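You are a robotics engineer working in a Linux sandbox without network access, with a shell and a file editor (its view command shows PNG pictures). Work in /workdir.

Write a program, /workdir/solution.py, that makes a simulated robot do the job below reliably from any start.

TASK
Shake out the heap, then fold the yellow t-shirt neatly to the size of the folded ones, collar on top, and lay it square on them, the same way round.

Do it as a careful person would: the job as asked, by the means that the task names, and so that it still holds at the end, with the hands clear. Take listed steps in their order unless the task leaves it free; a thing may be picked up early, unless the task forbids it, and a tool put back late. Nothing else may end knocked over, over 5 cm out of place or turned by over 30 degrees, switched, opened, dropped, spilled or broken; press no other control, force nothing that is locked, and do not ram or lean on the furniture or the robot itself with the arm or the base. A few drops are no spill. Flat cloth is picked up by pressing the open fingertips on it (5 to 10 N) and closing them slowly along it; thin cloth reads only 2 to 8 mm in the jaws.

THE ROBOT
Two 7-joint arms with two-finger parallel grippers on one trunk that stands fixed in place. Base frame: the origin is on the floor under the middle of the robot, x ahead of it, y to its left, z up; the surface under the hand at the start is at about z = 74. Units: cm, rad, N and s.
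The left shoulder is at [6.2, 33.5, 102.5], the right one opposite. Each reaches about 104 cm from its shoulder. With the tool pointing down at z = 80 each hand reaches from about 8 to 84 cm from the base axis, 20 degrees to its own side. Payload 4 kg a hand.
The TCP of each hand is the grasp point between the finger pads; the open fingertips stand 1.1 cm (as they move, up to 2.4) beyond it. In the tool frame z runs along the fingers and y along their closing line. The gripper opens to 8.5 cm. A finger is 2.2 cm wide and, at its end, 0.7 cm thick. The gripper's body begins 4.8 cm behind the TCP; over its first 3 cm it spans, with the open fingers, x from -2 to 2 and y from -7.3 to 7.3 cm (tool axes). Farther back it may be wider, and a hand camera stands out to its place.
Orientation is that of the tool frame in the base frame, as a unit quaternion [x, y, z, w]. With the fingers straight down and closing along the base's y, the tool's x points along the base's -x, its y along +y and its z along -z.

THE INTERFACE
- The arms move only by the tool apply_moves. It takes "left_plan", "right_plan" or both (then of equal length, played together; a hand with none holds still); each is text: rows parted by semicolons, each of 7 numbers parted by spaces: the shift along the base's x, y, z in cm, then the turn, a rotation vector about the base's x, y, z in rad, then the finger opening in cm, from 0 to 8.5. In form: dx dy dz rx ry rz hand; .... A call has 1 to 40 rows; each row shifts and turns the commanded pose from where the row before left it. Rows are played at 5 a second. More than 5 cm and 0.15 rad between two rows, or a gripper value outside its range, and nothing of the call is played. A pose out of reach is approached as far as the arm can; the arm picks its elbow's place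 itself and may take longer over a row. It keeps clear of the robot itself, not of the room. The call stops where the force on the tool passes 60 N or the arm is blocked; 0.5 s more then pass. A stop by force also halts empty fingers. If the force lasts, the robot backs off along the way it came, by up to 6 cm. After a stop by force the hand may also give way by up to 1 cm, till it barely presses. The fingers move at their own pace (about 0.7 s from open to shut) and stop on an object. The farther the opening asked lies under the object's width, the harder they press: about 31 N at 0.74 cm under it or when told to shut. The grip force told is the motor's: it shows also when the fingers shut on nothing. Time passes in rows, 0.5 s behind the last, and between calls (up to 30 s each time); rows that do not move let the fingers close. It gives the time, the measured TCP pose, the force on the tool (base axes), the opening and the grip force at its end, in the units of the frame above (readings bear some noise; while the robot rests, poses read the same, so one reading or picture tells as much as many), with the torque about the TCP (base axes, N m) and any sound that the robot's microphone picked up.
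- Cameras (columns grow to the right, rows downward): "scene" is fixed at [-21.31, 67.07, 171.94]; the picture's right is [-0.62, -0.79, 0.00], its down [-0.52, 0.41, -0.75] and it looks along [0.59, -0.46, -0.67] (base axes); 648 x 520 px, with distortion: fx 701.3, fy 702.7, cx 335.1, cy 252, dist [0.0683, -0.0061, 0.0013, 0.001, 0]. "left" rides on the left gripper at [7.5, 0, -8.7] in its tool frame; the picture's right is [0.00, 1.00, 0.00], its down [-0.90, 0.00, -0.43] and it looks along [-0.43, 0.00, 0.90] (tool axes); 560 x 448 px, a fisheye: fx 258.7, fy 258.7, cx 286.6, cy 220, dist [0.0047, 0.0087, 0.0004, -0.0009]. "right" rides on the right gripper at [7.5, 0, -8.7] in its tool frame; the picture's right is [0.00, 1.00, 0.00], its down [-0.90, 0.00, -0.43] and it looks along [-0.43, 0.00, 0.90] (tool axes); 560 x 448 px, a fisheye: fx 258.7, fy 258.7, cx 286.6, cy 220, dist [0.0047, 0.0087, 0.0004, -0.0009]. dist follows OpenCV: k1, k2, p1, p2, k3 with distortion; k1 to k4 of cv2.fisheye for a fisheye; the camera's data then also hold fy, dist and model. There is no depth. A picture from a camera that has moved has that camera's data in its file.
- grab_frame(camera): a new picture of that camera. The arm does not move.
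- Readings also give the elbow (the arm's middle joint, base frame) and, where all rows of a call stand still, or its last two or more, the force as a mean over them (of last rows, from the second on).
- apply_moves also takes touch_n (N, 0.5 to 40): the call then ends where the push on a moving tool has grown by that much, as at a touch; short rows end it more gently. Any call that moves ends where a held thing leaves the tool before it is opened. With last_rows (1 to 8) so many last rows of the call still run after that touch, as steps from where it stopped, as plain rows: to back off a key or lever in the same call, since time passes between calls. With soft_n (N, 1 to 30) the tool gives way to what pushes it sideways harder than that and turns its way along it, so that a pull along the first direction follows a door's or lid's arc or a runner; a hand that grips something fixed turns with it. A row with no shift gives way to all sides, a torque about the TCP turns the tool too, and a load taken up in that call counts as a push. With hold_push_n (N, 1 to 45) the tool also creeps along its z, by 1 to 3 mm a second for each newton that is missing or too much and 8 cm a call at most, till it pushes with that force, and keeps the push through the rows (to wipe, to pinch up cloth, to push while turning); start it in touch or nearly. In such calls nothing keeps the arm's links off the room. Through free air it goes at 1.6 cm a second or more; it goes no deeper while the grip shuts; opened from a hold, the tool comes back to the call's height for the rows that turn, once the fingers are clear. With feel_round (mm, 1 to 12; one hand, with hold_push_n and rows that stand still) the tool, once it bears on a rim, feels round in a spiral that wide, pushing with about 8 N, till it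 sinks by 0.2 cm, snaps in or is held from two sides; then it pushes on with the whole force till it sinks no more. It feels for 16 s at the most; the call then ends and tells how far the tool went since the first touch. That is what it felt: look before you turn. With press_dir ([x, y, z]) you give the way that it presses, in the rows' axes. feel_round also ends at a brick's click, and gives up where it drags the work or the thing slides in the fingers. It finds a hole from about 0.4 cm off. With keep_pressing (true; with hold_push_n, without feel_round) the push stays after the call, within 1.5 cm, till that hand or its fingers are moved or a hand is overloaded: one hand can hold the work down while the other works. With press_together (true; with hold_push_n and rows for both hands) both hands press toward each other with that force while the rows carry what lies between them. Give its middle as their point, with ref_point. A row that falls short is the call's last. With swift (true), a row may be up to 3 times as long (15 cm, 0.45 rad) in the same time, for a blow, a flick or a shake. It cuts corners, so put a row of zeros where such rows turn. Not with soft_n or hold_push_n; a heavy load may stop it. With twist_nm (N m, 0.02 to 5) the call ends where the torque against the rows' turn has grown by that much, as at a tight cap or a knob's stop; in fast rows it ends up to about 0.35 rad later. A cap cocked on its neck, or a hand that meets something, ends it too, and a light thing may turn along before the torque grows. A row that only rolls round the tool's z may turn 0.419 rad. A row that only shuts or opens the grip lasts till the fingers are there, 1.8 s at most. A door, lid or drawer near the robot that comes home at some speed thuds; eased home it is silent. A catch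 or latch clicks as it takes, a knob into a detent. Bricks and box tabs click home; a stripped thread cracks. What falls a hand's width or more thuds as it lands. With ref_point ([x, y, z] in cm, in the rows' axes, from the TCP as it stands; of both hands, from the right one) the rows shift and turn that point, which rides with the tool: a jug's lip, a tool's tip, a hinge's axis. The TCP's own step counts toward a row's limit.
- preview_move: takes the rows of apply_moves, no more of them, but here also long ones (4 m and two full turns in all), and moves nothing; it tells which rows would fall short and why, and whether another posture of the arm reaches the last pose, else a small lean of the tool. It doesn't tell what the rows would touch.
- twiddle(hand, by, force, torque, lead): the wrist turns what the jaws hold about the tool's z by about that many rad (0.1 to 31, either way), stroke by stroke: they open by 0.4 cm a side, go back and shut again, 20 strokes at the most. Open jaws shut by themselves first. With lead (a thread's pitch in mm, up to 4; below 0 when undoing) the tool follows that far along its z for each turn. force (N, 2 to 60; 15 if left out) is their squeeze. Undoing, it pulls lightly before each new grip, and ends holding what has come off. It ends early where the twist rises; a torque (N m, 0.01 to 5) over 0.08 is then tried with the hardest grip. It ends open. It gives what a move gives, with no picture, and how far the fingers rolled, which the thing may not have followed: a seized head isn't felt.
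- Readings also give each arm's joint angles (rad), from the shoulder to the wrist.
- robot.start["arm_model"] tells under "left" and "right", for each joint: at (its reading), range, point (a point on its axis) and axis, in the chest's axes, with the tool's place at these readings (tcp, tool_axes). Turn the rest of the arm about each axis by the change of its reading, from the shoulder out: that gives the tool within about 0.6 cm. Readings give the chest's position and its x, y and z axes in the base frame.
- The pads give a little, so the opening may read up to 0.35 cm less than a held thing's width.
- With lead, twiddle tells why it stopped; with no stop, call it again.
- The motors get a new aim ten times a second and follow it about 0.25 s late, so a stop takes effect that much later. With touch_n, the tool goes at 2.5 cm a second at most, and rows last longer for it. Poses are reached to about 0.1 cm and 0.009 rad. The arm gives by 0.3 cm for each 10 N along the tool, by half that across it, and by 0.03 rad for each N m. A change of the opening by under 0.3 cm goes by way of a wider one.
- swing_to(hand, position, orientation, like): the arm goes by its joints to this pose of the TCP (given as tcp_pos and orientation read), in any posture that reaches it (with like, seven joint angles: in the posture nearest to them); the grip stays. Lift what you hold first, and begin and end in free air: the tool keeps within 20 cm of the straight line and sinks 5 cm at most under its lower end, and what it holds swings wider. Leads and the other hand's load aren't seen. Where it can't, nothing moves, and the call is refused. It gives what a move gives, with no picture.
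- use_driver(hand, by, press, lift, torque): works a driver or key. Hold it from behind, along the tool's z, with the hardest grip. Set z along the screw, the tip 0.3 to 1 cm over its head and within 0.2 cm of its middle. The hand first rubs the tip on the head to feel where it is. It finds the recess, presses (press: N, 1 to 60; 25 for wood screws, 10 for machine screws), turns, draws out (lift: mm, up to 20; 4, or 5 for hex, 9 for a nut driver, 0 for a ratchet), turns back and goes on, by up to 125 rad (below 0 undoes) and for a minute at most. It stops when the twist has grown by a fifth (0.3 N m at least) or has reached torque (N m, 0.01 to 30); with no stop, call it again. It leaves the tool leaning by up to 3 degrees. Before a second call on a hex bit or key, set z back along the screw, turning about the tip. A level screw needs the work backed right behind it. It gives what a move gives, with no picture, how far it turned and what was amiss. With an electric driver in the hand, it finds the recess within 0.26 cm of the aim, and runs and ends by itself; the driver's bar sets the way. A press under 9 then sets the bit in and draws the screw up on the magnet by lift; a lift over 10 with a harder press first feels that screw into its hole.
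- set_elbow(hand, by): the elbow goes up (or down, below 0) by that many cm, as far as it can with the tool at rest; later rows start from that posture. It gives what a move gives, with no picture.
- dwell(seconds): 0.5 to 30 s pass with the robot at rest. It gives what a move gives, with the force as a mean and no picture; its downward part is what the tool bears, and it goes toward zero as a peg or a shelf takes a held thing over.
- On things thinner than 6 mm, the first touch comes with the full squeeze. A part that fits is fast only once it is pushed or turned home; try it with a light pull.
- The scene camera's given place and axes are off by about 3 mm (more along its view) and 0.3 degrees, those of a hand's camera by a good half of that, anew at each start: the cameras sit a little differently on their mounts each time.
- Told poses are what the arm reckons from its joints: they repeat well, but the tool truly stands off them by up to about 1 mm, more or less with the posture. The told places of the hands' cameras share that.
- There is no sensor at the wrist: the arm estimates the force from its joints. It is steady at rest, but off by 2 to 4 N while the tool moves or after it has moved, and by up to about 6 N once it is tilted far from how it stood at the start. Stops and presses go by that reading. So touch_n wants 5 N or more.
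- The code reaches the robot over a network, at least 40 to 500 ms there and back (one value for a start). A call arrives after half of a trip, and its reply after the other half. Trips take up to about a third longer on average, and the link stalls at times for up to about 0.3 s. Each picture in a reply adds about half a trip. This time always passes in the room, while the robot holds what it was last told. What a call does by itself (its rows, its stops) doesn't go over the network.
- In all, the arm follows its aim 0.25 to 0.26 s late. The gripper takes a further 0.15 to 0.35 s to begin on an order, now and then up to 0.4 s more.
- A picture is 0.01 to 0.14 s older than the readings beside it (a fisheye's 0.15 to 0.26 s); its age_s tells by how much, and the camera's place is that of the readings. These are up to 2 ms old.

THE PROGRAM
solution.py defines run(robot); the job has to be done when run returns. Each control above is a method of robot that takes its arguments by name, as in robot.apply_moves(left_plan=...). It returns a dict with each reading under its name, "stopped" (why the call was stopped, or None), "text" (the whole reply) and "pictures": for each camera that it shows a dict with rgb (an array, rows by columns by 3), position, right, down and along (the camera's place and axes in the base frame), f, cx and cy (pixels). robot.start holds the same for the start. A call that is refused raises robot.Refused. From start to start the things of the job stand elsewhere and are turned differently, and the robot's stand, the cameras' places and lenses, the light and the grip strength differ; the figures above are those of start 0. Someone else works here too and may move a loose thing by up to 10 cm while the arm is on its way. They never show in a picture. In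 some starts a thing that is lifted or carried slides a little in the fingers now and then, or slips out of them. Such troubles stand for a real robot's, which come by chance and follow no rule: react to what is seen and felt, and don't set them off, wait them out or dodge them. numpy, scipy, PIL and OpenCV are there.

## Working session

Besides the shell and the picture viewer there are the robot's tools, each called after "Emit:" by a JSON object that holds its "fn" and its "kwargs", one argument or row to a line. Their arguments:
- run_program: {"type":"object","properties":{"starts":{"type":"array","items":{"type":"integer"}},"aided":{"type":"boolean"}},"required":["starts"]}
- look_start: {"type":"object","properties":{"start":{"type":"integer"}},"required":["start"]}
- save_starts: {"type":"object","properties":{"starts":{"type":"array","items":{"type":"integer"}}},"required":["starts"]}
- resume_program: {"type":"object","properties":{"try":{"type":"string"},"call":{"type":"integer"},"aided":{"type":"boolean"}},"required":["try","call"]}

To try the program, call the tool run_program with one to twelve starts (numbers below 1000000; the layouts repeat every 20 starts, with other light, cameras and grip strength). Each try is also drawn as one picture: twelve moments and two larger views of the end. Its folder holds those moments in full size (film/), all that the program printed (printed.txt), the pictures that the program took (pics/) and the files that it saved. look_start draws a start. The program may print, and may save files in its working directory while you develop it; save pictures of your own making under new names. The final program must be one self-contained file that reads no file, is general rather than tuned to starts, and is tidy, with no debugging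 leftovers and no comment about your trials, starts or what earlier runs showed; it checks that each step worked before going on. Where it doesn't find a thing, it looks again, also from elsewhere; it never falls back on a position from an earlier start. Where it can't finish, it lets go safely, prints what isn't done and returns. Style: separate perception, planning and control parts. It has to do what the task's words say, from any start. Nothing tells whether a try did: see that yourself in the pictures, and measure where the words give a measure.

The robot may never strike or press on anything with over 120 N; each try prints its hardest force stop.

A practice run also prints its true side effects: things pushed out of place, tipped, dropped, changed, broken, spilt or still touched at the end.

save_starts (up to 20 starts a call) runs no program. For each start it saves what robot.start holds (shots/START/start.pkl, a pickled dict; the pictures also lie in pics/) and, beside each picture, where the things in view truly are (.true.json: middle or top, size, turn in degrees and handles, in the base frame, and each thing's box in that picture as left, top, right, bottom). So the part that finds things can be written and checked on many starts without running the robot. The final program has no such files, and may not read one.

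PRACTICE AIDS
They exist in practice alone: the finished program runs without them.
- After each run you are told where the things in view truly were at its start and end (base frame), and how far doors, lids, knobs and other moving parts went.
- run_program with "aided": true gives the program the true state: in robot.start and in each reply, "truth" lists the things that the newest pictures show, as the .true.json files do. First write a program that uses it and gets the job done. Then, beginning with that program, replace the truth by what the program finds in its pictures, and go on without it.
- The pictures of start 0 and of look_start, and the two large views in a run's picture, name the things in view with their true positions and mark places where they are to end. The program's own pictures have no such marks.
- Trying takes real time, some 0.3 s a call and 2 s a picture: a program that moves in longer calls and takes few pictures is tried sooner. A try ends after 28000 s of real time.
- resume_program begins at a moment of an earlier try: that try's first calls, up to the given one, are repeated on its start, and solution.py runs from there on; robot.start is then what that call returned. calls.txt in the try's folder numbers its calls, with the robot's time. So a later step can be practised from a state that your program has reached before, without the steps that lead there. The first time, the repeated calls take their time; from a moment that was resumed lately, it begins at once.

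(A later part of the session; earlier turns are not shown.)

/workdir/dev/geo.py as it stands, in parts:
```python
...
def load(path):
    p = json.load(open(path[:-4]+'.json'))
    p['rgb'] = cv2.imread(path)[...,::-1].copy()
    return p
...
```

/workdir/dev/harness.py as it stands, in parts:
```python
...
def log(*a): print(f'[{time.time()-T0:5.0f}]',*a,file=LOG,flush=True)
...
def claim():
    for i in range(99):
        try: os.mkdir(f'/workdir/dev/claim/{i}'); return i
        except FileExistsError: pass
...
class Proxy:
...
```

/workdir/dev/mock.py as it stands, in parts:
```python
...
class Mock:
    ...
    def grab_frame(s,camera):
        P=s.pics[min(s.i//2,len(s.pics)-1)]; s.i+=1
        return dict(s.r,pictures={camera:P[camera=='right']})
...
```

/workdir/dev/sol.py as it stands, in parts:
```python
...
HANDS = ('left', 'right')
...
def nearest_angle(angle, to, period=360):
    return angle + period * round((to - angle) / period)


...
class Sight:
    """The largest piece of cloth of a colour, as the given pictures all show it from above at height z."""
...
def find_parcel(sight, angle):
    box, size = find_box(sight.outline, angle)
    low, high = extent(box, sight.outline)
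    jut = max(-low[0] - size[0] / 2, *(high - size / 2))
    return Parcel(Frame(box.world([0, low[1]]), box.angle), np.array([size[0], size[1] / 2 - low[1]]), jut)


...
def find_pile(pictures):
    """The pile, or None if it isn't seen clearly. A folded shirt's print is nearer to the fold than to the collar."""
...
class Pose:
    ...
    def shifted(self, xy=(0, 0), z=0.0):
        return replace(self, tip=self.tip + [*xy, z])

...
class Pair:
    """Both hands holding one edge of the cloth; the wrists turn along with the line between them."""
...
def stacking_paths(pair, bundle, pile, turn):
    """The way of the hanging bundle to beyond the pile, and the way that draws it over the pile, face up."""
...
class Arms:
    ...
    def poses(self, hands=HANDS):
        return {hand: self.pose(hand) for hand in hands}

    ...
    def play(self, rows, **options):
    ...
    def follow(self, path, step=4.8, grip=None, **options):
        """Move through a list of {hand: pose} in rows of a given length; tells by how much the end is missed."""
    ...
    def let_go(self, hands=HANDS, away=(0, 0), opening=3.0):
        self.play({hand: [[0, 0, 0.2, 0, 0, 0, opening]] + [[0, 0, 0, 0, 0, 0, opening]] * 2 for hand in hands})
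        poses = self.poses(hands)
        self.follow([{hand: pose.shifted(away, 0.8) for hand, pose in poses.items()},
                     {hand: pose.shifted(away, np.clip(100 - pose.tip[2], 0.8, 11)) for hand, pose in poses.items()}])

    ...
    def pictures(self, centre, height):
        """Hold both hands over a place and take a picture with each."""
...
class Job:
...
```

```bash
cd /workdir; sed -n 740,1010p dev/sol.py; cat dev/harness.py; cat dev/steps.sh dev/lg.sh
```

```text
        else:
            self.move([above(1.5), above(0.15)], step=3.9)
        self.play({hand: [[0] * 6 + [opening]] * 4 for hand in hold.grasps}, hold_push_n=push)
        widths, rows = np.linspace(opening, 0, 4), {}
        for hand, grasp in hold.grasps.items():
            sink = np.clip((push - self.reading[hand + '_force'][2]) * 0.03, -0.2, 0.2)
            rows[hand] = [[*(grasp.slide / 3 * grasp.closing), finger_reach(b) - finger_reach(a) - sink * (a == opening),
                           0, 0, 0, b] for a, b in zip(widths, widths[1:])] + [[0] * 7]
        self.play(rows)
        for _ in range(2):
            self.tighten([hand for hand in hold.grasps if self.reading[hand + '_finger_force'] < 18])
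        self.check_hold(hold.grasps)

    def tighten(self, hands):
        """Fingers that came to rest on soft cloth without squeezing it bite again."""
        if hands:
            self.play({hand: [[0] * 6 + [max(self.reading[hand + '_opening'] + 0.1, 0.45)], [0] * 7, [0] * 7]
                       for hand in hands})

    def let_go(self, hands=HANDS, away=(0, 0), opening=3.0):
        self.play({hand: [[0, 0, 0.2, 0, 0, 0, opening]] + [[0, 0, 0, 0, 0, 0, opening]] * 2 for hand in hands})
        poses = self.poses(hands)
        self.follow([{hand: pose.shifted(away, 0.8) for hand, pose in poses.items()},
                     {hand: pose.shifted(away, np.clip(100 - pose.tip[2], 0.8, 11)) for hand, pose in poses.items()}])

    def shake(self, hands, stroke, times):
        down, up = [0, 0, -stroke, 0, 0, 0, 0], [0, 0, stroke, 0, 0, 0, 0]
        self.play({hand: [down, up, [0] * 7] * times for hand in hands}, swift=True)
        self.check_hold(hands)

    def unwind(self, hand):
        """Bring an arm whose joints have wound round back into its plain posture."""
        joints = self.reading[hand + '_joint angles']
        if joints[1] < 0 or max(abs(joints[0]), abs(joints[2]), abs(joints[4])) > 1.9:
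            pose = rest_pose(hand)
            try:
                self.reading = self.robot.swing_to(hand=hand, position=pose.tcp().tolist(), like=self.UPRIGHT,
                                                   orientation=Rotation.from_matrix(pose.axes()).as_quat().tolist())
            except self.robot.Refused:
                return

    def pictures(self, centre, height):
        """Hold both hands over a place and take a picture with each."""
        poses = eased({hand: Pose([centre[0] + 2, centre[1] + 14 * SIDE[hand], TABLE + height], -180) for hand in HANDS})[0]
        for _ in range(2):
            for hand in HANDS:
                self.unwind(hand)
            halfway = eased({hand: self.pose(hand).towards(poses[hand], 0.5) for hand in HANDS})[0]
            if self.follow([halfway, poses], step=11, grip=8.5) < 3:
                break
        return aligned([self.robot.grab_frame(camera=hand)['pictures'][hand] for hand in HANDS])


# ----------------------------------------------------------------------- job

class Job:
    WORK_X = 47.0                        # the flat shirt lies along this line, its hem towards the pile
    SHIRT_LOOKOUTS = ((46, 16), (46, -18), (50, 38), (60, 10))
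    PILE_LOOKOUTS = ((44, -22), (50, -28), (40, -14), (48, 0), (48, 28))
    SPREAD_STEPS = 24

    def __init__(self, robot):
        self.arms, self.pile = Arms(robot), None

    @property
    def border(self):
        """The least y to which cloth and fingers may go on the table without touching the pile."""
        return float(np.clip(self.pile.outline[:, 1].max() + 3.5, -5, 8))

    def near_pile(self, point):
        return cv2.pointPolygonTest(self.pile.outline.astype('f4'), tuple(map(float, point)), True) > -3.5

    def locate_pile(self):
        last_seen = [self.pile.frame.origin + [0, 4]] if self.pile else []
        for centre in (*last_seen, *self.PILE_LOOKOUTS):
            pile = find_pile(self.arms.pictures(centre, 36))
            note('pile', pile and (pile.frame, pile.size, pile.z))  # DEV
            if pile:
                self.pile = pile
                return
        raise Setback('the pile is not in sight')

    def look(self, centre, height, z):
        """A sight of the shirt; it also shows whether the pile still stands where it did."""
        pictures = self.arms.pictures(centre, height)
        pink = Sight(pictures[1:], self.pile.z - 1, 'pink')
        if 0.75 < pink.area / self.pile.size.prod() < 1.1:
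            self.pile.outline = pink.outline
        return Sight(pictures, z)

    def locate_shirt(self):
        for centre in self.SHIRT_LOOKOUTS:
            sight = self.look(centre, 44, TABLE + 0.4)
            if sight.area > 60 and distance(sight.points.mean(0), centre) > 18:
                sight = self.look(np.clip(sight.points.mean(0), (42, -24), (58, 36)), 44, TABLE + 0.4)
            if sight.area > 60:
                return sight
        raise Setback('the shirt is not in sight')

    def hang_by_one(self, corner):
        """Lift the shirt by one corner, shake it and draw it out along the table."""
        on_pile = self.near_pile(corner.point)
        hand, other = HANDS if corner.point[1] > 8 else HANDS[::-1]
        self.arms.follow([{other: rest_pose(other)}], step=11)
        self.arms.pinch(plan_hold({hand: corner_grasp(corner, inset=4.0 if on_pile else 1.6)}), feel_down=on_pile)
        yaw = self.arms.pose(hand).yaw
        self.arms.carry([{hand: Pose([*corner.point, 104], yaw)}, {hand: Pose([44, 15, 128], yaw)}])
        self.arms.shake([hand], 13, 3)
        near, far = np.array([46, self.border + 3]), np.array([44, self.border + 43])
        start, end = (near, far + [0, 5]) if hand == 'left' else (far - [0, 3], near)
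        self.arms.carry([{hand: Pose([*xy, z], yaw)} for xy, z in ((start, 122), ((start + end) / 2, 96), (end, 76))])
        self.arms.let_go([hand], opening=4)

    def hang_by_two(self, hold):
        """Lift the shirt by two corners, stretch and shake it, and draw it out towards the robot."""
        self.arms.pinch(hold)
        pair, y = Pair(self.arms.poses()), self.border + 22.5
        pair.span = min(pair.span - 1, 42)
        self.arms.carry(pair.hoist([48, y], 119, 95))
        stretch = (47 - pair.span) / 2 * heading(95)
        self.arms.follow([{hand: pose.shifted(SIDE[hand] * stretch) for hand, pose in self.arms.poses().items()}],
                         step=1.0, touch_n=5)
        pair.span = Pair(self.arms.poses()).span - 2.5
        note('span', pair.span + 2.5)  # DEV
        self.arms.carry([pair.at([48, y], 119, 95)])
        self.arms.shake(HANDS, 12, 3)
        self.arms.carry([pair.at([x, y], z, 92) for x, z in ((68, 115), (67, 104), (42, 82), (29.5, 76))])
        self.arms.let_go(opening=4)

    def lay_by_hem(self, hold):
        """Lift the shirt by the corners of its hem and lay it out, with the same face up as before."""
        self.arms.pinch(hold)
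        pair, hem_y = Pair(self.arms.poses()), max(-1, self.border + 1)
        self.arms.carry(pair.hoist([self.WORK_X, hem_y + 34], 118, 0))
        self.arms.shake(HANDS, 6, 1)
        self.arms.carry([pair.at([self.WORK_X, hem_y + y], z, 0)
                         for y, z in ((39, 114), (26, 100), (13, 86), (5, 78.5), (0, 75))], tolerance=2)
        self.arms.let_go(away=(0, -1.5))

    def turn_over(self, hold):
        """Lift the flat shirt by its far side and lay it on its face."""
        self.arms.pinch(hold)
        pair = Pair(self.arms.poses())
        y, direction = pair.middle[1], 180 - pair.direction
        self.arms.carry(pair.hoist([52, y], 115, direction))
        self.arms.shake(HANDS, 6, 1)
        self.arms.carry([pair.at([x, y], z, direction) for x, z in ((69, 112), (68, 103), (46, 82), (35, 75.5))])
        self.arms.let_go(away=(-1.5, 0))

    def recover(self):
        """Lay down what the hands still hold, clear of the pile, and let go."""
        holding = [hand for hand in HANDS if self.arms.holds(hand)]
        free = [hand for hand in HANDS if hand not in holding]
        if free:
            self.arms.let_go(free, opening=5)
        if not holding:
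            return
        poses = self.arms.poses(holding)
        middle = np.mean([pose.tip for pose in poses.values()], 0)
        if middle[2] > TABLE + 3:
            for hand in free:
                self.arms.follow([{hand: rest_pose(hand)}])
            shift, top = [self.WORK_X, self.border + 22] - middle[:2], min(middle[2] + 15, 122)
            self.arms.follow(ease_path([{hand: replace(pose, lean=(0, 0)).shifted(xy, z - pose.tip[2])
                                         for hand, pose in poses.items()}
                                        for xy, z in (((0, 0), top), (shift, top), (shift + [-6, 0], TABLE + 4))]))
        self.arms.let_go(holding, opening=5)

    def spread_once(self, sight, flat, history):
        """Do what brings the shirt nearer to lying flat on its face; tells which step that was."""
        corners = find_corners(sight)
        clear = [corner for corner in corners if not self.near_pile(corner.point)]
        hem, fit = find_hem(sight)
        note('hem', hem, round(fit, 2))  # DEV
        options = []
        if flat.overlap > 0.82 and flat.face_up and angle_between(flat.frame.angle, -90) < 20:
            options.append((self.turn_over, lambda: side_hold(sight, flat.frame)))
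        if fit > 0.78 and sight.area > 620 and angle_between(hem.angle, -45) < 80 and history[-2:] != [self.lay_by_hem] * 2:
            options.append((self.lay_by_hem, lambda: hem_hold(sight, hem)))
        if flat.overlap > 0.77:
            options.append((self.hang_by_two, lambda: sleeve_hold(sight, flat.frame)))
        options.append((self.hang_by_two, lambda: widest_hold(clear, history[-1:] == [self.hang_by_two])))
        if history[-2:] != [None] * 2:
            for step, plan in options:
                hold = plan()
                if hold and hold.cost < MAX_COST and not any(self.near_pile(g.point) for g in hold.grasps.values()):
                    note('step', step.__name__, round(hold.cost, 1))  # DEV
                    step(hold)
                    return step
        choices = clear or corners
        if not choices:
            raise Setback('no corner of the shirt is in reach')
        note('step', 'hang_by_one')  # DEV
        self.hang_by_one(choices[history[-3:].count(None) % len(choices)])
        return self.hang_by_one

    def spread(self):
        """Shake the shirt out until it lies flat on its face, the hem towards the pile."""
        history = []
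        for _ in range(OPT.get('steps', self.SPREAD_STEPS)):
            sight = self.locate_shirt()
            flat = find_flat_shirt(sight)
            note('see', round(sight.area), flat)  # DEV
            if flat.flaw < 5 and not flat.face_up and angle_between(flat.frame.angle, -90) < 10:
                return sight, flat.frame
            try:
                history.append(self.spread_once(sight, flat, history))
            except Setback as setback:
                note('setback', setback)  # DEV
                history.append(None)
                self.recover()
        raise Setback('the shirt would not lie flat')

    def fold_over(self, hold, ends, rise, away):
        self.arms.pinch(hold)
        self.arms.carry(arc_path(self.arms.poses(), ends, rise), tolerance=1.5)
        self.arms.let_go(away=1.5 * away)

    def check_parcel(self, frame, length, tolerance):
        """Look at the folded shirt; it has to be as wide as the pile, of a given length and free of loose ends."""
        sight = self.look(frame.world([0, length / 2]), 36, TABLE + 0.9)
        parcel = find_parcel(sight, frame.angle)
        note('parcel', parcel)  # DEV
        if (abs(parcel.size - [self.pile.size[0], length]) > tolerance).any() or parcel.jut > 1.6:
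            raise Setback('a fold came out untidy')
        return sight, parcel

    def fold(self, sight, shirt):
        width, length = self.pile.size
        for side in (1, -1):
            self.fold_over(*plan_side_fold(sight, shirt, side, width), 0.8, -side * shirt.u)
        sight, strip = self.check_parcel(shirt, 38, (2.2, 3.0))
        self.fold_over(*plan_half_fold(sight, strip.frame, length - 0.6), 0.7, -strip.frame.v)
        return self.check_parcel(strip.frame, length - 0.8, (2.0, 2.0))

    def stack(self, sight, bundle):
        """Lift the bundle by its fold and turn it over on to the pile."""
        turn = nearest_angle(self.pile.frame.angle - bundle.frame.angle - 180, 90)
        self.arms.pinch(bundle_hold(sight, bundle.frame, turn), push=9)
        carry, lay = stacking_paths(Pair(self.arms.poses()), bundle, self.pile, turn)
        self.arms.carry(carry, tolerance=3)
        self.arms.carry(lay, tolerance=1.5, step=3)
        self.arms.let_go(away=1.5 * self.pile.frame.v, opening=3.5)
        pictures = self.arms.pictures(self.pile.frame.origin + [0, 4], 36)
        error = stacking_error(Sight(pictures, self.pile.z + 1), self.pile)
        note('error', error)  # DEV
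        if error > 2.2:
            raise Setback('the shirt does not lie square on the pile')

    def attempt(self):
        if not self.pile:
            self.locate_pile()
        sight, bundle = self.fold(*self.spread())
        self.locate_pile()
        self.stack(sight, bundle)


def run(robot):
    job = Job(robot)
    for _ in range(OPT.get('attempts', 5)):
        try:
            job.attempt()
            print('The shirt lies folded on the pile.')
            return
        except Setback as setback:
            problem = setback
            note('SETBACK', setback)  # DEV
            job.recover()
    print(f'The shirt is not folded on the pile: {problem}.')
import sys, os, time, inspect, pickle
import numpy as np, cv2
sys.path.insert(0,'/workdir/dev')
import sol
LOG=open('log.txt','a'); T0=time.time()
def log(*a): print(f'[{time.time()-T0:5.0f}]',*a,file=LOG,flush=True)
sol.note=lambda *a: log('>>>',*a)
np.set_printoptions(precision=1,suppress=True)
import re
START=int(re.search(r'start(\d+)',os.getcwd())[1]) if 'start' in os.getcwd() else -1
def claim():
    for i in range(99):
        try: os.mkdir(f'/workdir/dev/claim/{i}'); return i
        except FileExistsError: pass
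OPT_ALL=False
class Proxy:
    def __init__(s,r): s.r=r; s.start=r.start; s.Refused=r.Refused; s.n=0; s.truth=r.start.get('truth')
    def __getattr__(s,name):
        def call(**kw):
            l=getattr(s.r,name)(**kw); s.n+=1
            if name=='preview_move': log('PREVIEW',l if OPT_ALL else l['text']); s.n-=0; return l
            if name=='grab_frame':
                if 'truth' in l: s.truth=l['truth']
                for t in l.get('truth',[]):
                    if 'yellow' in t['name'] and kw['camera']=='left': log('   truth',*[t[k] for k in ('centre','top_z','corners','own_corners','neck')])
                return l
            who='/'.join(f.function for f in inspect.stack()[1:6] if f.function not in('play','follow','move','run','<module>','call','carry','_run_code','spread','spread_once','attempt'))[:34]
            hs=[h for h in sol.HANDS if h+'_plan' in kw] or sol.HANDS
            a=sol.Arms.__new__(sol.Arms); a.reading=l
            d=[]
            if 'left_tcp_pos' in l:
              for h in hs:
                p=a.pose(h); d.append(f"{h[0]}:{p.tip} y{p.yaw:.0f} ln{p.lean.round().astype(int)} F{np.array(l[h+'_force']).round().astype(int)} o{l[h+'_opening']} g{l[h+'_finger_force']:.0f} e{np.array(l[h+'_elbow']).round().astype(int)} q{l[h+'_joint angles'][0]:.1f},{l[h+'_joint angles'][1]:.1f},{l[h+'_joint angles'][2]:.1f},{l[h+'_joint angles'][6]:.1f}")
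            log(f"#{s.n} t={l.get('t',0):.1f} {who}",*d,('STOP '+l['stopped']) if l['stopped'] else '')
            extra=[x for x in l['text'].split('\n') if not x.startswith(('t:','left_','right_','chest','left joints','right joints','stops so far'))]
            if any(extra) and not l['stopped']: log('   TEXT',extra)
            return l
        return call
N=[0]
_init=sol.Sight.__init__
def init(s,pictures,z,*a,**k):
    _init(s,pictures,z,*a,**k)
    if len(pictures)<2 or (a and a[0]=='pink' and z!=78): return
    pickle.dump((pictures,z),open(f'sight{N[0]:02d}.pkl','wb'))
    c,r=sol.to_pixel(s.points.mean(0) if s.area else [46,16]).astype(int)
    vs=[v.copy() for v in s.views]
    cv2.drawContours(vs[1],sol.contours(s.mask),-1,(255,0,255),1)
    cv2.imwrite(f'top{N[0]:02d}.png',np.hstack([np.pad(v,((200,200),(200,200),(0,0)))[r+70:r+330,c+70:c+330] for v in vs])[...,::-1]); log('sight',N[0]); N[0]+=1
sol.Sight.__init__=init
#!/bin/bash
for d in $(ls -d /workdir/runs/$1* | sort -V); do echo -n "${d##*start}: "; grep -E ">>> (step|span|setback|SETBACK|error|parcel|see)" $d/log.txt | sed -e 's/.*>>> //' -e 's/np.float64//g' -e 's/see \([0-9]*\) .*overlap=(\(....\).*flaw=(\([0-9]*\).*face_up=\(.\).*/[\1 \2 \3\4]/' -e 's/step hang_by_one/ONE/;s/step hang_by_two.*/TWO/;s/step lay_by_hem.*/HEM/;s/step turn_over.*/FLIP/;s/span \([0-9]*\).*/\1/' -e 's/parcel.*size=array(\(.*\)), jut=(\(...\).*/\1j\2/' -e 's/\(error ....\).*/\1/' | tr '\n' ' '; echo; done
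#!/bin/bash
cut -c8-${1:-250} | sed -e 's/ e\[[^]]*\]//g' -e 's/  */ /g' -e 's/\[ /[/g' -e 's/ \]/]/g' -e 's/np.float64//g' -e 's/array//g' -e 's/\(\.[0-9][0-9]\)[0-9]*/\1/g'
```

```bash
cd /workdir; cat dev/ends.py; bash dev/steps.sh 016; ls runs | tail -20; ls runs/016_start12; grep -n "stack\|pinch\|pictures" runs/016_start12/log.txt | tail -14 | bash dev/lg.sh 330
```

```text
import sys,glob,pickle,json,cv2,numpy as np,re
sys.path.insert(0,'/workdir/dev'); import sol
def truth(st):
    return [t for t in json.load(open(sorted(glob.glob(f'/workdir/shots/{st%20}/pics/*scene*.true.json'))[0]))['things'] if 'pink' in t['name']][0]
def end(d,n=256,which=(0,1)):
    st=int(re.search(r'start(\d+)',d)[1]); T=truth(st); P,z=pickle.load(open(sorted(glob.glob(d+'/sight*.pkl'))[-1],'rb'))
    if z<78.1: return []
    F=sol.Frame(np.array(T['centre'][:2]),T['yaw']+270); k=n/29; uv=(np.mgrid[:n,:n][::-1].transpose(1,2,0)-n/2)/k; out=[]
    s=sol.Sight(P,79.2); lo,hi=sol.extent(F,s.outline); box,size=sol.find_box(s.outline,F.angle)
    print(d.split('/')[-1],'c',T['yaw']+90,'lo',lo.round(1),'hi',hi.round(1),'ext',(hi-lo).round(1),'box',size.round(1),F.local(box.origin).round(1),round(box.angle-F.angle),'top',round(sol.top_height(s),1))
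    for i in which:
        v=sol.from_above(P[i],79.2,F.world(uv))[...,::-1].copy()
        for m,c in((0,(255,0,0)),(2.5,(0,0,255))): cv2.rectangle(v,(int(n/2-(9+m)*k),int(n/2-(9.95+m)*k)),(int(n/2+(9+m)*k),int(n/2+(9.95+m)*k)),c,1)
        cv2.putText(v,d.split('/')[-1].replace('start',''),(3,12),0,.4,(0,0,0),1); out.append(v)
    return out
if __name__=='__main__':
    ds=[d for r in sys.argv[1:] for d in sorted(glob.glob(f'/workdir/runs/{r}*'),key=lambda d:int(d.split('start')[-1]))]
    ims=[v for d in ds for v in end(d,which=(0,1) if not sys.argv[0].endswith('1.py') else (1,))]
    while len(ims)>6 and len(ims)%6: ims.append(ims[0]*0)
    cv2.imwrite('/tmp/a.png',np.vstack([np.hstack(ims[i:i+6]) for i in range(0,len(ims),6)]))
0: [274 0.24 598T] ONE [490 0.44 409T] TWO 40 [444 0.40 450T] TWO 42 [686 0.61 269T] TWO 35 [644 0.57 257F] HEM [600 0.53 292F] TWO 29 [706 0.63 214F] TWO 43 [895 0.69 175F] HEM [1162 0.94 0T] FLIP [1080 0.90 11F] HEM SETBACK the shirt would not lie flat 
1: [231 0.20 647F] ONE [340 0.30 531F] TWO 33 [584 0.52 313F] TWO 39 [808 0.69 160T] HEM setback the arms stopped 55 cm short [378 0.33 506F] TWO 42 [670 0.61 249T] TWO 32 [1103 0.87 0F] TWO 43 [858 0.67 174F] HEM setback the arms stopped 40 cm short [354 0.31 523T] TWO 46 [853 0.67 165T] TWO 30 SETBACK the shirt would not lie flat 
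2: [269 0.24 605T] ONE [505 0.45 409F] TWO 45 [706 0.59 254F] TWO 44 [870 0.67 184F] HEM [1145 0.95 0T] FLIP [1047 0.86 19F] HEM [1037 0.92 0F] [18.1, 38.2]j1.0 [18.4, 19. ]j0.9 error 4.04 SETBACK the shirt does not lie square on the pile 
3: [267 0.23 608T] ONE [478 0.42 415T] TWO 40 [538 0.50 360T] TWO 36 [458 0.41 429T] TWO 39 [389 0.39 422T] TWO 39 [459 0.44 408T] TWO 36 [542 0.43 411T] TWO 36 [424 0.42 390F] TWO 31 [479 0.43 414T] TWO 37 [422 0.42 398T] TWO 36 SETBACK the shirt would not lie flat 
4: [242 0.21 631F] ONE [435 0.38 452F] TWO 41 [945 0.70 175F] HEM [1156 0.95 0F] [17.8, 38.8]j0.4 [18.1, 19.3]j0.4 error 2.41 SETBACK the shirt does not lie square on the pile 
5: [270 0.24 604T] ONE [575 0.51 331T] TWO 43 [694 0.60 248F] TWO 42 [864 0.67 178F] HEM [1135 0.95 0T] FLIP setback the cloth is not in the fingers [1123 0.95 0T] FLIP [1021 0.87 15F] HEM [1103 0.96 0F] [17.9, 38.6]j0.3 [18.3, 19.4]j0.3 error 2.11 
6: [273 0.24 603T] ONE [681 0.60 261T] TWO 45 [848 0.66 165T] TWO 44 [832 0.63 201F] HEM [1129 0.95 0F] [17.2, 38.8]j0.7 [17.3, 20.3]j0.3 error 1.99 
7: [238 0.21 636F] ONE [401 0.36 494F] TWO 42 [934 0.68 198F] HEM [1115 0.95 0F] [18.2, 38.5]j0.5 [18.4, 19. ]j0.1 error 1.35 
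8: [230 0.20 641F] ONE [334 0.29 563F] TWO 34 [619 0.56 294F] TWO 39 [774 0.66 174T] HEM setback the arms stopped 55 cm short [320 0.28 564F] TWO 35 [858 0.75 101T] TWO 32 [1083 0.87 2F] TWO 43 [841 0.65 197F] HEM [1110 0.96 0T] FLIP [1035 0.86 20F] HEM SETBACK the shirt would not lie flat 
9: [248 0.22 630F] ONE [355 0.31 527F] ONE [462 0.41 430F] TWO 38 [558 0.50 329F] TWO 36 [695 0.62 205F] TWO 40 [639 0.57 272F] TWO 36 [725 0.64 177F] TWO 42 [566 0.52 338F] TWO 35 [486 0.43 429F] TWO 42 [468 0.44 411F] TWO 32 SETBACK the shirt would not lie flat 
11: [241 0.21 630F] ONE [437 0.39 446F] TWO 42 [947 0.68 196F] HEM [1130 0.95 0F] [17.8, 38.6]j0.3 [18.2, 19.1]j0.3 error 2.34 SETBACK the shirt does not lie square on the pile 
12: [274 0.24 607T] ONE [629 0.56 312T] TWO 45 [882 0.69 154T] TWO 44 [864 0.66 182F] HEM [1159 0.94 0F] [16.9, 38.6]j0.8 [17.3, 19.6]j0.3 error 1.70 
007_start79
008_start19
009_start19
010_start19
011_start19
012_start19
013_start19
016_start0
016_start1
016_start11
016_start12
016_start2
016_start3
016_start4
016_start5
016_start6
016_start7
016_start8
016_start9
017_start1
calls.txt
film
film.png
log.txt
pics
printed.txt
sight00.pkl
sight01.pkl
sight02.pkl
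sight03.pkl
sight04.pkl
sight05.pkl
sight06.pkl
sight07.pkl
sight08.pkl
sight09.pkl
solution.py
top00.png
top01.png
top02.png
top03.png
top04.png
top05.png
top06.png
top07.png
top08.png
top09.png
16] #80 t=153.0 pinch/fold_over l:[52.8 -1.6 74.5] y-182 ln[-17 1] F[1 2 4] o3.52 g1 q0.5,1.1,-0.2,-0.6 r:[40.4 -2.2 74.5] y-182 ln[17 -1] F[1 0 3] o3.56 g0 q0.6,0.7,-0.4,-2.0 
25] #81 t=154.4 pinch/fold_over/fold l:[52.8 -1.5 74.4] y-182 ln[-16 1] F[1 1 7] o3.52 g1 q0.5,1.1,-0.2,-0.6 r:[40.5 -2.1 74.4] y-182 ln[17 0] F[0 0 7] o3.6 g1 q0.6,0.7,-0.4,-2.0 
836] #82 t=155.8 pinch/fold_over/fold l:[52.8 -0.7 74.6] y-182 ln[-16 1] F[3 1 6] o0.32 g26 q0.5,1.1,-0.2,-0.6 r:[40.5 -1.2 74.5] y-182 ln[17 0] F[0 0 9] o0.32 g26 q0.6,0.7,-0.4,-2.0 
904] #86 t=165.7 pictures/look/check_parcel l:[49.8 41. 109.9] y-180 ln[0 0] F[2 1 -1] o8.53 g0 q-0.3,0.3,-0.2,0.1 r:[49.7 13. 110.] y-180 ln[10 10] F[1 0 1] o8.53 g0 q0.5,0.7,-0.9,-1.1 
908] #89 t=168.4 pictures/locate_pile l:[46.1 -11.4 109.8] y-180 ln[6 -6] F[0 0 -3] o8.53 g0 q0.7,0.6,-0.4,-0.9 r:[46.1 -39.3 109.9] y-180 ln[0 0] F[2 -1 0] o8.53 g0 q-0.8,0.4,-1.0,-0.1 
915] #92 t=172.3 pinch/stack l:[54.1 18.9 87.2] y-184 ln[-14 1] F[2 2 -1] o4.0 g0 q0.1,0.8,-0.4,-0.4 r:[41. 19.3 87.3] y-185 ln[20 -2] F[-1 1 2] o4.04 g0 q0.8,0.9,-0.7,-1.7 
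923] #93 t=173.7 pinch/stack l:[54. 18.6 74.6] y-184 ln[-14 1] F[-1 1 7] o4.04 g1 q0.1,1.0,-0.3,-0.4 r:[40.9 19.5 74.7] y-184 ln[20 -1] F[2 -1 6] o4.08 g0 q0.9,1.0,-0.6,-1.9 
938] #94 t=175.2 pinch/stack l:[54. 18.6 74.5] y-184 ln[-14 1] F[-1 2 9] o4.04 g2 q0.1,1.0,-0.3,-0.4 r:[40.9 19.6 74.5] y-184 ln[20 -1] F[1 1 9] o4.16 g2 q0.9,1.0,-0.6,-1.9 
956] #95 t=176.6 pinch/stack l:[54.1 19.4 74.6] y-185 ln[-14 1] F[1 0 7] o0.72 g26 q0.1,1.0,-0.3,-0.3 r:[41. 20.4 74.8] y-184 ln[20 -1] F[1 0 10] o0.64 g26 q0.9,1.1,-0.6,-1.8 
008] #96 t=182.6 stack l:[61.5 -26.6 99.6] y-105 ln[20 -27] F[1 -1 -2] o0.68 g26 q0.8,0.9,-0.1,-2.1 r:[58. -39.5 99.2] y-105 ln[2 7] F[1 0 1] o0.6 g26 q-0.8,0.9,-1.5,0.8 
042] #97 t=186.0 stack l:[39.1 -20.9 79.3] y-105 ln[-4 -15] F[3 0 2] o0.68 g26 q0.8,0.9,-0.2,-2.1 r:[35.6 -33.5 79.2] y-105 ln[4 14] F[3 0 6] o0.64 g26 q-1.2,1.0,-1.4,0.3 
060] #98 t=188.0 let_go/stack l:[38.9 -20.8 79.2] y-105 ln[-4 -15] F[2 0 -2] o3.48 g0 q0.8,0.9,-0.2,-2.1 r:[35.5 -33.5 79.2] y-104 ln[3 14] F[1 0 1] o3.52 g0 q-1.2,1.0,-1.4,0.3 
067] #99 t=189.4 let_go/stack l:[37.3 -20.4 90.2] y-105 ln[-4 -15] F[2 0 0] o3.48 g0 q0.8,0.7,-0.1,-2.2 r:[34. -33.1 90.2] y-105 ln[4 14] F[3 0 1] o3.52 g0 q-1.3,0.9,-1.8,0.5 
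069] #100 t=192.1 pictures/stack l:[46.4 -11.1 110.] y-180 ln[6 -6] F[0 0 -1] o8.48 g0 q0.6,0.7,-0.6,-1.0 r:[46.5 -39.1 110.] y-180 ln[0 0] F[-1 0 2] o8.53 g0 q-0.9,0.5,-1.3,-0.3 
```

```bash
cd /workdir; python3 dev/ends.py 016_start12 016_start6 016_start5 016_start4 016_start7 016_start11 016_start2; cat runs/016_start12/calls.txt | sed -n 88,93p | cut -c1-200
```

```text
016_start12 c -15.0 lo [ -9.6 -10.6] hi [10.1  9.6] ext [19.7 20.2] box [17.9 18.7] [ 0.3 -0.1] 2 top 80.4
016_start6 c -26.0 lo [-9.9 -9.8] hi [10.3 10.2] ext [20.1 20. ] box [18.8 18.5] [0.1 0.7] 2 top 80.7
016_start5 c -23.0 lo [-9.6 -9.8] hi [10.5 10. ] ext [20.1 19.8] box [18.4 18.7] [0.3 0.5] 0 top 80.7
016_start4 c 9.0 lo [ -9.2 -11.6] hi [10.8 10.1] ext [20.  21.8] box [18.8 20.1] [ 0.8 -0.6] -4 top 80.7
016_start7 c 21.0 lo [ -9.6 -11. ] hi [ 9.4 10.1] ext [19. 21.] box [17.9 19.4] [ 0.1 -0.1] -2 top 80.8
016_start11 c 18.0 lo [-10.3 -10.6] hi [ 9.4 10. ] ext [19.7 20.5] box [18.6 19. ] [-0.5  0. ] 2 top 80.2
016_start2 c 31.0 lo [-10.  -10.8] hi [11.8 10. ] ext [21.7 20.8] box [19.8 19.4] [ 0.9 -0. ] -8 top 80.5
88 166.0 s grab_frame
89 168.4 s apply_moves
90 168.5 s grab_frame
91 168.6 s grab_frame
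92 172.3 s apply_moves
93 173.7 s apply_moves
```

View /tmp/a.png

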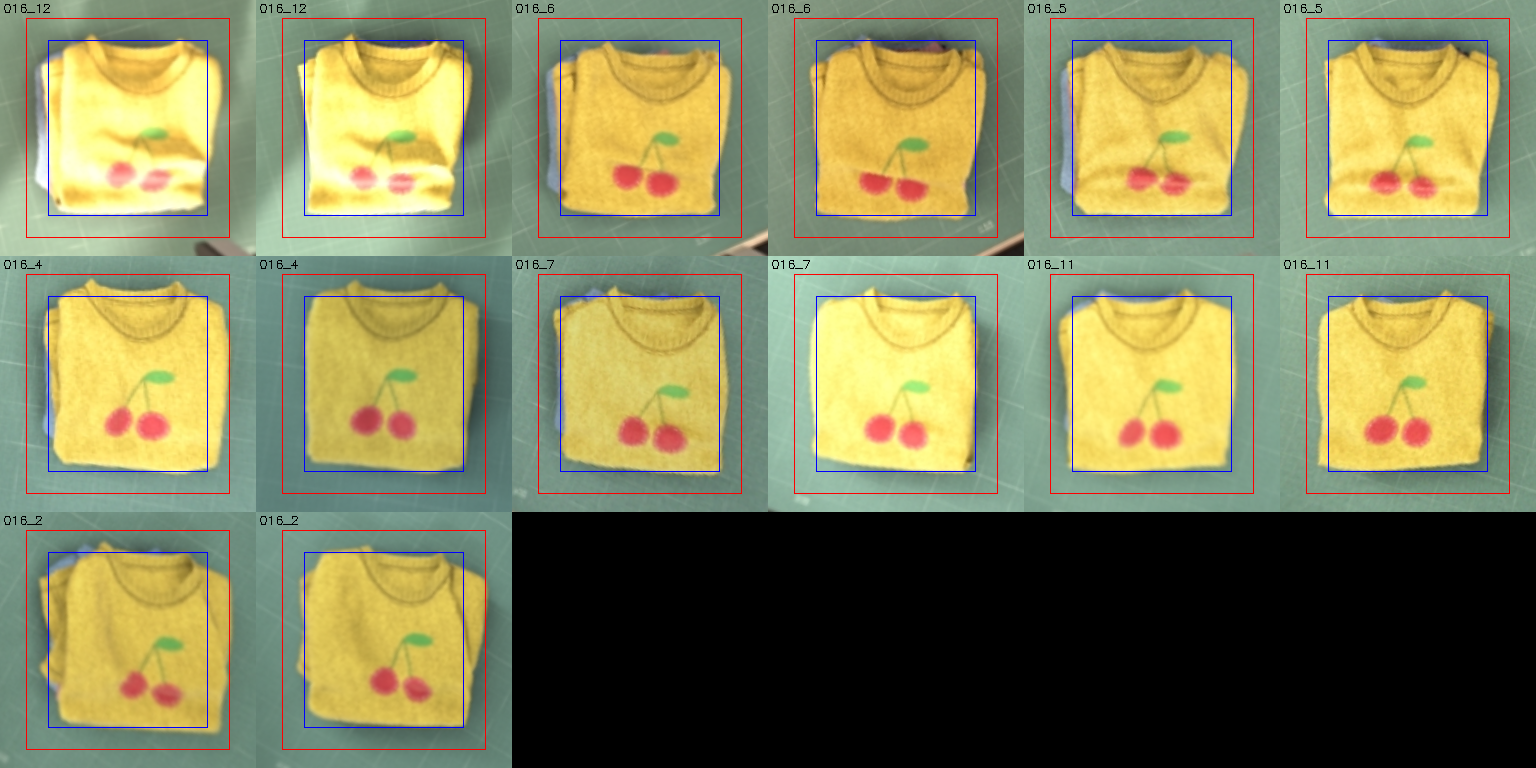

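```bash
cd /workdir; for s in 12 6 5 4 7 11; do echo == $s; grep -E "stack " runs/016_start$s/log.txt | grep -v pictures | sed -n 4,7p | bash dev/lg.sh 330 | sed 's/ q[-0-9.,]*//g'; done
```

```text
== 12
 #95 t=176.6 pinch/stack l:[54.1 19.4 74.6] y-185 ln[-14 1] F[1 0 7] o0.72 g26 r:[41. 20.4 74.8] y-184 ln[20 -1] F[1 0 10] o0.64 g26 
 #96 t=182.6 stack l:[61.5 -26.6 99.6] y-105 ln[20 -27] F[1 -1 -2] o0.68 g26 r:[58. -39.5 99.2] y-105 ln[2 7] F[1 0 1] o0.6 g26 
 #97 t=186.0 stack l:[39.1 -20.9 79.3] y-105 ln[-4 -15] F[3 0 2] o0.68 g26 r:[35.6 -33.5 79.2] y-105 ln[4 14] F[3 0 6] o0.64 g26 
 #98 t=188.0 let_go/stack l:[38.9 -20.8 79.2] y-105 ln[-4 -15] F[2 0 -2] o3.48 g0 r:[35.5 -33.5 79.2] y-104 ln[3 14] F[1 0 1] o3.52 g0 
== 6
 #94 t=185.2 pinch/stack l:[53.7 19. 74.7] y-183 ln[-14 1] F[2 0 10] o0.65 g44 r:[40.6 20.6 74.8] y-183 ln[20 0] F[-1 0 8] o0.65 g35 
 #95 t=191.2 stack l:[59.1 -29.2 99.7] y-115 ln[19 -29] F[-1 0 0] o0.6 g44 r:[52.5 -41.1 99.2] y-115 ln[4 8] F[0 0 0] o0.57 g32 
 #96 t=194.6 stack l:[38.2 -19.7 79.2] y-115 ln[-4 -16] F[4 -2 7] o0.6 g44 r:[32. -31.3 79.] y-115 ln[-4 16] F[5 -3 10] o0.6 g33 
 #97 t=196.6 let_go/stack l:[37.9 -19.7 78.8] y-115 ln[-5 -15] F[1 0 2] o3.51 g0 r:[31.6 -31.1 78.9] y-115 ln[-4 17] F[0 1 2] o3.51 g0 
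== 5
 #133 t=240.0 pinch/stack l:[54.2 18.5 74.8] y-179 ln[-14 0] F[0 -2 9] o0.82 g38 r:[41. 18.8 74.8] y-179 ln[21 2] F[-2 0 10] o0.71 g14 
 #134 t=243.1 tighten/pinch/stack r:[41. 18.8 75.] y-179 ln[21 2] F[1 -1 0] o0.61 g29 
 #135 t=247.9 stack l:[62.4 -25.8 99.1] y-113 ln[20 -27] F[1 -1 0] o0.71 g38 r:[57.1 -38.3 98.4] y-113 ln[4 7] F[1 4 -3] o0.54 g28 
 #136 t=251.2 stack l:[41.4 -16.7 79.4] y-113 ln[-5 -15] F[3 0 5] o0.68 g38 r:[35.6 -28.7 79.1] y-113 ln[2 14] F[2 0 2] o0.54 g29 
== 4
 #81 t=148.0 pinch/stack l:[53.4 17.4 74.7] y-184 ln[-14 1] F[2 -1 9] o0.53 g23 r:[40.1 17.5 75.] y-179 ln[21 1] F[-2 -1 11] o0.53 g23 
 #82 t=153.5 stack l:[60.6 -13.7 99.] y-87 ln[10 -17] F[0 0 1] o0.4 g23 r:[62.1 -27.1 98.6] y-82 ln[-2 11] F[-1 2 -1] o0.4 g23 
 #83 t=156.8 stack l:[37.7 -17.3 79.3] y-87 ln[-8 -18] F[3 1 4] o0.4 g23 r:[39.1 -30.5 79.2] y-83 ln[2 12] F[2 1 4] o0.43 g23 
 #84 t=158.1 let_go/stack l:[37.4 -17.3 79.2] y-87 ln[-8 -18] F[0 1 0] o3.47 g0 r:[38.9 -30.5 79.2] y-83 ln[1 12] F[0 1 0] o3.53 g0 
== 7
 #80 t=156.8 pinch/stack l:[53.4 18.7 74.6] y-198 ln[-13 4] F[0 1 8] o0.72 g25 r:[39.7 19.4 75.] y-180 ln[21 1] F[-2 0 9] o0.72 g26 
 #81 t=162.6 stack l:[56.3 -17.1 99.] y-88 ln[9 -15] F[2 -1 -2] o0.47 g26 r:[60.6 -30.9 98.9] y-70 ln[-3 9] F[-3 2 2] o0.65 g26 
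 #82 t=166.1 stack l:[34.8 -25.3 79.4] y-88 ln[-16 -20] F[4 2 4] o0.47 g26 r:[38.6 -38.5 79.4] y-70 ln[2 8] F[2 1 8] o0.68 g26 
 #83 t=167.4 let_go/stack l:[34.5 -25.4 79.4] y-89 ln[-17 -20] F[0 1 2] o3.48 g0 r:[38.4 -38.6 79.3] y-70 ln[1 8] F[-2 1 2] o3.48 g0 
== 11
 #81 t=146.8 pinch/stack l:[53.1 18.7 74.8] y-198 ln[-13 4] F[-1 1 9] o0.68 g17 r:[39.2 19.2 74.8] y-181 ln[20 0] F[2 1 9] o0.75 g8 
 #82 t=149.7 tighten/pinch/stack l:[53. 18.6 75.] y-198 ln[-13 4] F[0 0 2] o0.6 g28 r:[39.2 19.2 75.] y-181 ln[20 0] F[2 2 3] o0.6 g28 
 #83 t=155.5 stack l:[57.4 -13.8 98.6] y-89 ln[7 -14] F[0 -3 0] o0.57 g28 r:[61.5 -27.6 98.4] y-72 ln[-3 11] F[0 2 0] o0.52 g28 
 #84 t=158.7 stack l:[35.6 -21.2 79.4] y-88 ln[-11 -19] F[4 2 7] o0.57 g28 r:[39.5 -34.5 79.1] y-72 ln[1 10] F[3 2 6] o0.52 g27 
```

View /workdir/runs/016_start5/film.png

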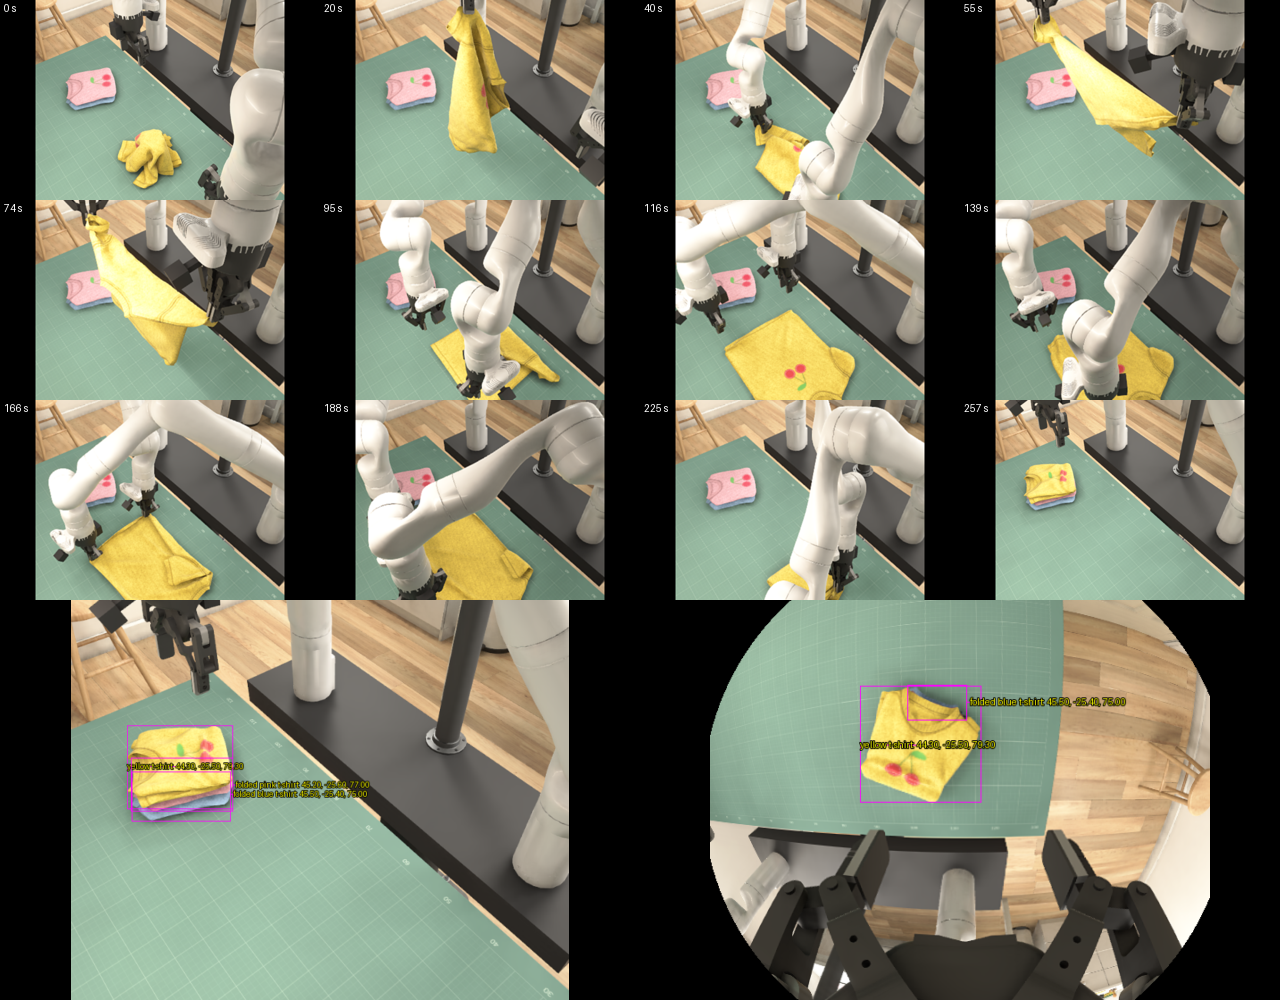

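```bash
cd /workdir; cat >> dev/harness.py <<'EOF'
import glob
def before_stack(robot,run):
    """job, sight and bundle as they were just before the stack step of an earlier try"""
    fs=sorted(glob.glob(f'/workdir/runs/{run}/sight*.pkl'))
    job=sol.Job(Proxy(robot))
    Pp=pickle.load(open(fs[-2],'rb'))[0]; job.pile=sol.find_pile(Pp)
    P,z=pickle.load(open(fs[-3],'rb')); sight=sol.Sight(P,z)
    return job,sight,sol.find_parcel(sight,-90)
def snap(job,name,cams=('left','right','scene')):
    for c in cams:
        p=job.arms.robot.grab_frame(camera=c)['pictures'][c]
        cv2.imwrite(f'snap_{name}_{c}.png',p['rgb'][...,::-1])
EOF
cat > solution.py <<'EOF'
import sys; sys.path.insert(0,'/workdir/dev')
from harness import *
from sol import *
def run(robot):
    v=claim(); log('variant',v)
    job,sight,bundle=before_stack(robot,'016_start6'); a=job.arms; a.grip={'left':0,'right':0}; pile=job.pile
    turn=nearest_angle(pile.frame.angle-bundle.frame.angle-180,90)
    carry,lay=stacking_paths(Pair(a.poses()),bundle,pile,turn)
    V=pile.frame.v
    if v>=1: lay[-1]={h:p.shifted(z=0.5) for h,p in lay[-1].items()}; lay[-2]={h:p.shifted(z=0.3) for h,p in lay[-2].items()}
    if v==2:
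        for k,amt in zip(range(5),(0,8,18,25,25)): lay[k]={h:replace(p,lean=-amt*V) for h,p in lay[k].items()}
    if v==3:
        for k,amt in zip(range(5),(0,5,12,20,20)): lay[k]={h:replace(p,lean=amt*V) for h,p in lay[k].items()}
    a.carry(carry,tolerance=3)
    a.carry(lay,tolerance=2.5,step=3)
    snap(job,'a',('left','right'))
    if v==0: a.let_go(away=1.5*V,opening=3.5)
    else:
        a.play({h:[[0]*6+[1.5],[*(0.4*V),0,0,0,0,2.2],[*(0.4*V),0.1,0,0,0,2.2],[*(0.3*V),0.2,0,0,0,2.2]] for h in HANDS})
        snap(job,'b',('left','right'))
        ps=a.poses(); a.follow([{h:p.shifted(1.5*V,1.5) for h,p in ps.items()},{h:p.shifted(1.5*V,11) for h,p in ps.items()}])
    Sight(a.pictures(pile.frame.origin+[0,4],36),pile.z+1)
EOF
rm -rf dev/claim/*; sed -n 92,96p runs/016_start6/calls.txt
```

```text
92 181.5 s apply_moves
93 183.0 s apply_moves
94 185.2 s apply_moves
95 191.2 s apply_moves
96 194.6 s apply_moves
```

Emit:
{"fn": "resume_program", "kwargs": {
  "try": "016_start6",
  "call": 94
}}

```text
start 6: the program ran to its end; ended at 203 s after 9 calls; force stops 0; side effects: none; picture: runs/018_start6/film.png
truly, at the start (base frame, cm): yellow t-shirt middle [44.8, 12.4, 77.4], its own corners (two of the hem, then the upper outer ends) [[35.2, 9.3, 74.3], [44.4, 8.9, 74.1], [51.7, 5.2, 74.4], [41.4, 21.9, 74.1]], the middle of its top edge [54.3, 16.4, 75.1], 23% lying open; folded pink t-shirt middle [41.5, -28.7, 77.0], turned -116.0 degrees; folded blue t-shirt middle [41.7, -28.5, 75.0], turned -118.0 degrees
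truly, at the end (base frame, cm): yellow t-shirt middle [40.5, -28.2, 79.4], its own corners (two of the hem, then the upper outer ends) [[50.3, -27.8, 78.9], [44.2, -41.0, 78.4], [41.6, -29.1, 79.0], [44.6, -26.1, 79.5]], the middle of its top edge [48.1, -33.8, 78.6], 29% lying open; folded pink t-shirt middle [41.4, -28.7, 77.0], turned -116.0 degrees; folded blue t-shirt middle [41.7, -28.5, 75.0], turned -118.0 degrees
```

Emit:
{"fn": "resume_program", "kwargs": {
  "try": "016_start6",
  "call": 94
}}

```text
start 6: the program ran to its end; ended at 205 s after 11 calls; force stops 0; side effects: none; picture: runs/019_start6/film.png
truly, at the start (base frame, cm): yellow t-shirt middle [44.8, 12.4, 77.4], its own corners (two of the hem, then the upper outer ends) [[35.2, 9.3, 74.3], [44.4, 8.9, 74.1], [51.7, 5.2, 74.4], [41.4, 21.9, 74.1]], the middle of its top edge [54.3, 16.4, 75.1], 23% lying open; folded pink t-shirt middle [41.5, -28.7, 77.0], turned -116.0 degrees; folded blue t-shirt middle [41.7, -28.5, 75.0], turned -118.0 degrees
truly, at the end (base frame, cm): yellow t-shirt middle [40.1, -28.0, 79.4], its own corners (two of the hem, then the upper outer ends) [[50.1, -27.2, 78.9], [44.3, -40.7, 78.8], [41.3, -28.9, 78.7], [44.2, -25.8, 79.5]], the middle of its top edge [47.9, -33.5, 78.6], 30% lying open; folded pink t-shirt middle [41.4, -28.7, 77.0], turned -116.0 degrees; folded blue t-shirt middle [41.7, -28.5, 75.0], turned -118.0 degrees
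```

Emit:
{"fn": "resume_program", "kwargs": {
  "try": "016_start6",
  "call": 94
}}

```text
start 6: the program ran to its end; ended at 204 s after 11 calls; force stops 0; side effects: none; picture: runs/020_start6/film.png
truly, at the start (base frame, cm): yellow t-shirt middle [44.8, 12.4, 77.4], its own corners (two of the hem, then the upper outer ends) [[35.2, 9.3, 74.3], [44.4, 8.9, 74.1], [51.7, 5.2, 74.4], [41.4, 21.9, 74.1]], the middle of its top edge [54.3, 16.4, 75.1], 23% lying open; folded pink t-shirt middle [41.5, -28.7, 77.0], turned -116.0 degrees; folded blue t-shirt middle [41.7, -28.5, 75.0], turned -118.0 degrees
truly, at the end (base frame, cm): yellow t-shirt middle [40.3, -28.3, 79.3], its own corners (two of the hem, then the upper outer ends) [[50.4, -27.8, 79.0], [44.1, -41.0, 78.2], [41.5, -29.3, 78.7], [44.5, -26.2, 79.5]], the middle of its top edge [47.9, -34.1, 78.6], 30% lying open; folded pink t-shirt middle [41.4, -28.7, 77.0], turned -116.0 degrees; folded blue t-shirt middle [41.7, -28.5, 75.0], turned -118.0 degrees
```

Emit:
{"fn": "resume_program", "kwargs": {
  "try": "016_start6",
  "call": 94
}}

```text
start 6: the program ran to its end; ended at 204 s after 11 calls; force stops 0; side effects: none; picture: runs/021_start6/film.png
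truly, at the start (base frame, cm): yellow t-shirt middle [44.8, 12.4, 77.4], its own corners (two of the hem, then the upper outer ends) [[35.2, 9.3, 74.3], [44.4, 8.9, 74.1], [51.7, 5.2, 74.4], [41.4, 21.9, 74.1]], the middle of its top edge [54.3, 16.4, 75.1], 23% lying open; folded pink t-shirt middle [41.5, -28.7, 77.0], turned -116.0 degrees; folded blue t-shirt middle [41.7, -28.5, 75.0], turned -118.0 degrees
truly, at the end (base frame, cm): yellow t-shirt middle [39.7, -27.9, 79.4], its own corners (two of the hem, then the upper outer ends) [[49.8, -26.9, 78.9], [43.8, -40.6, 78.6], [41.4, -28.9, 78.7], [43.9, -25.7, 79.5]], the middle of its top edge [47.6, -33.1, 78.6], 29% lying open; folded pink t-shirt middle [41.4, -28.7, 77.0], turned -116.0 degrees; folded blue t-shirt middle [41.7, -28.5, 75.0], turned -118.0 degrees
```

```bash
cd /workdir; grep -h variant runs/01[89]*/log.txt runs/02[01]*/log.txt; python3 dev/ends.py 018 019 020 021; python3 - <<'EOF'
import cv2,numpy as np
a=cv2.imread('/tmp/a.png')
ims=[cv2.imread(f'/workdir/runs/{r}_start6/snap_{n}_{c}.png')[60:380,120:504] for r,n,c in (('018','a','left'),('018','a','right'),('019','a','right'),('019','b','right'))]
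cv2.imwrite('/tmp/a.png',np.vstack([a,np.hstack(ims)]))
EOF
```

```text
[  446] variant 0
[   14] variant 1
[   12] variant 2
[   12] variant 3
018_start6 c -26.0 lo [-9.9 -9.8] hi [10.1 10.1] ext [19.9 19.9] box [18.8 18.4] [0.1 0.6] 1 top 80.7
019_start6 c -26.0 lo [-9.9 -9.4] hi [10.1 10.7] ext [19.9 20.2] box [18.8 18.8] [0.1 1.1] 2 top 80.6
020_start6 c -26.0 lo [-9.7 -9.7] hi [10.1 10.4] ext [19.8 20. ] box [18.8 18.7] [0.1 0.8] -1 top 80.6
021_start6 c -26.0 lo [-9.9 -8.9] hi [10.  11.1] ext [19.8 20. ] box [18.7 18.6] [0.1 1.4] 2 top 80.7
```

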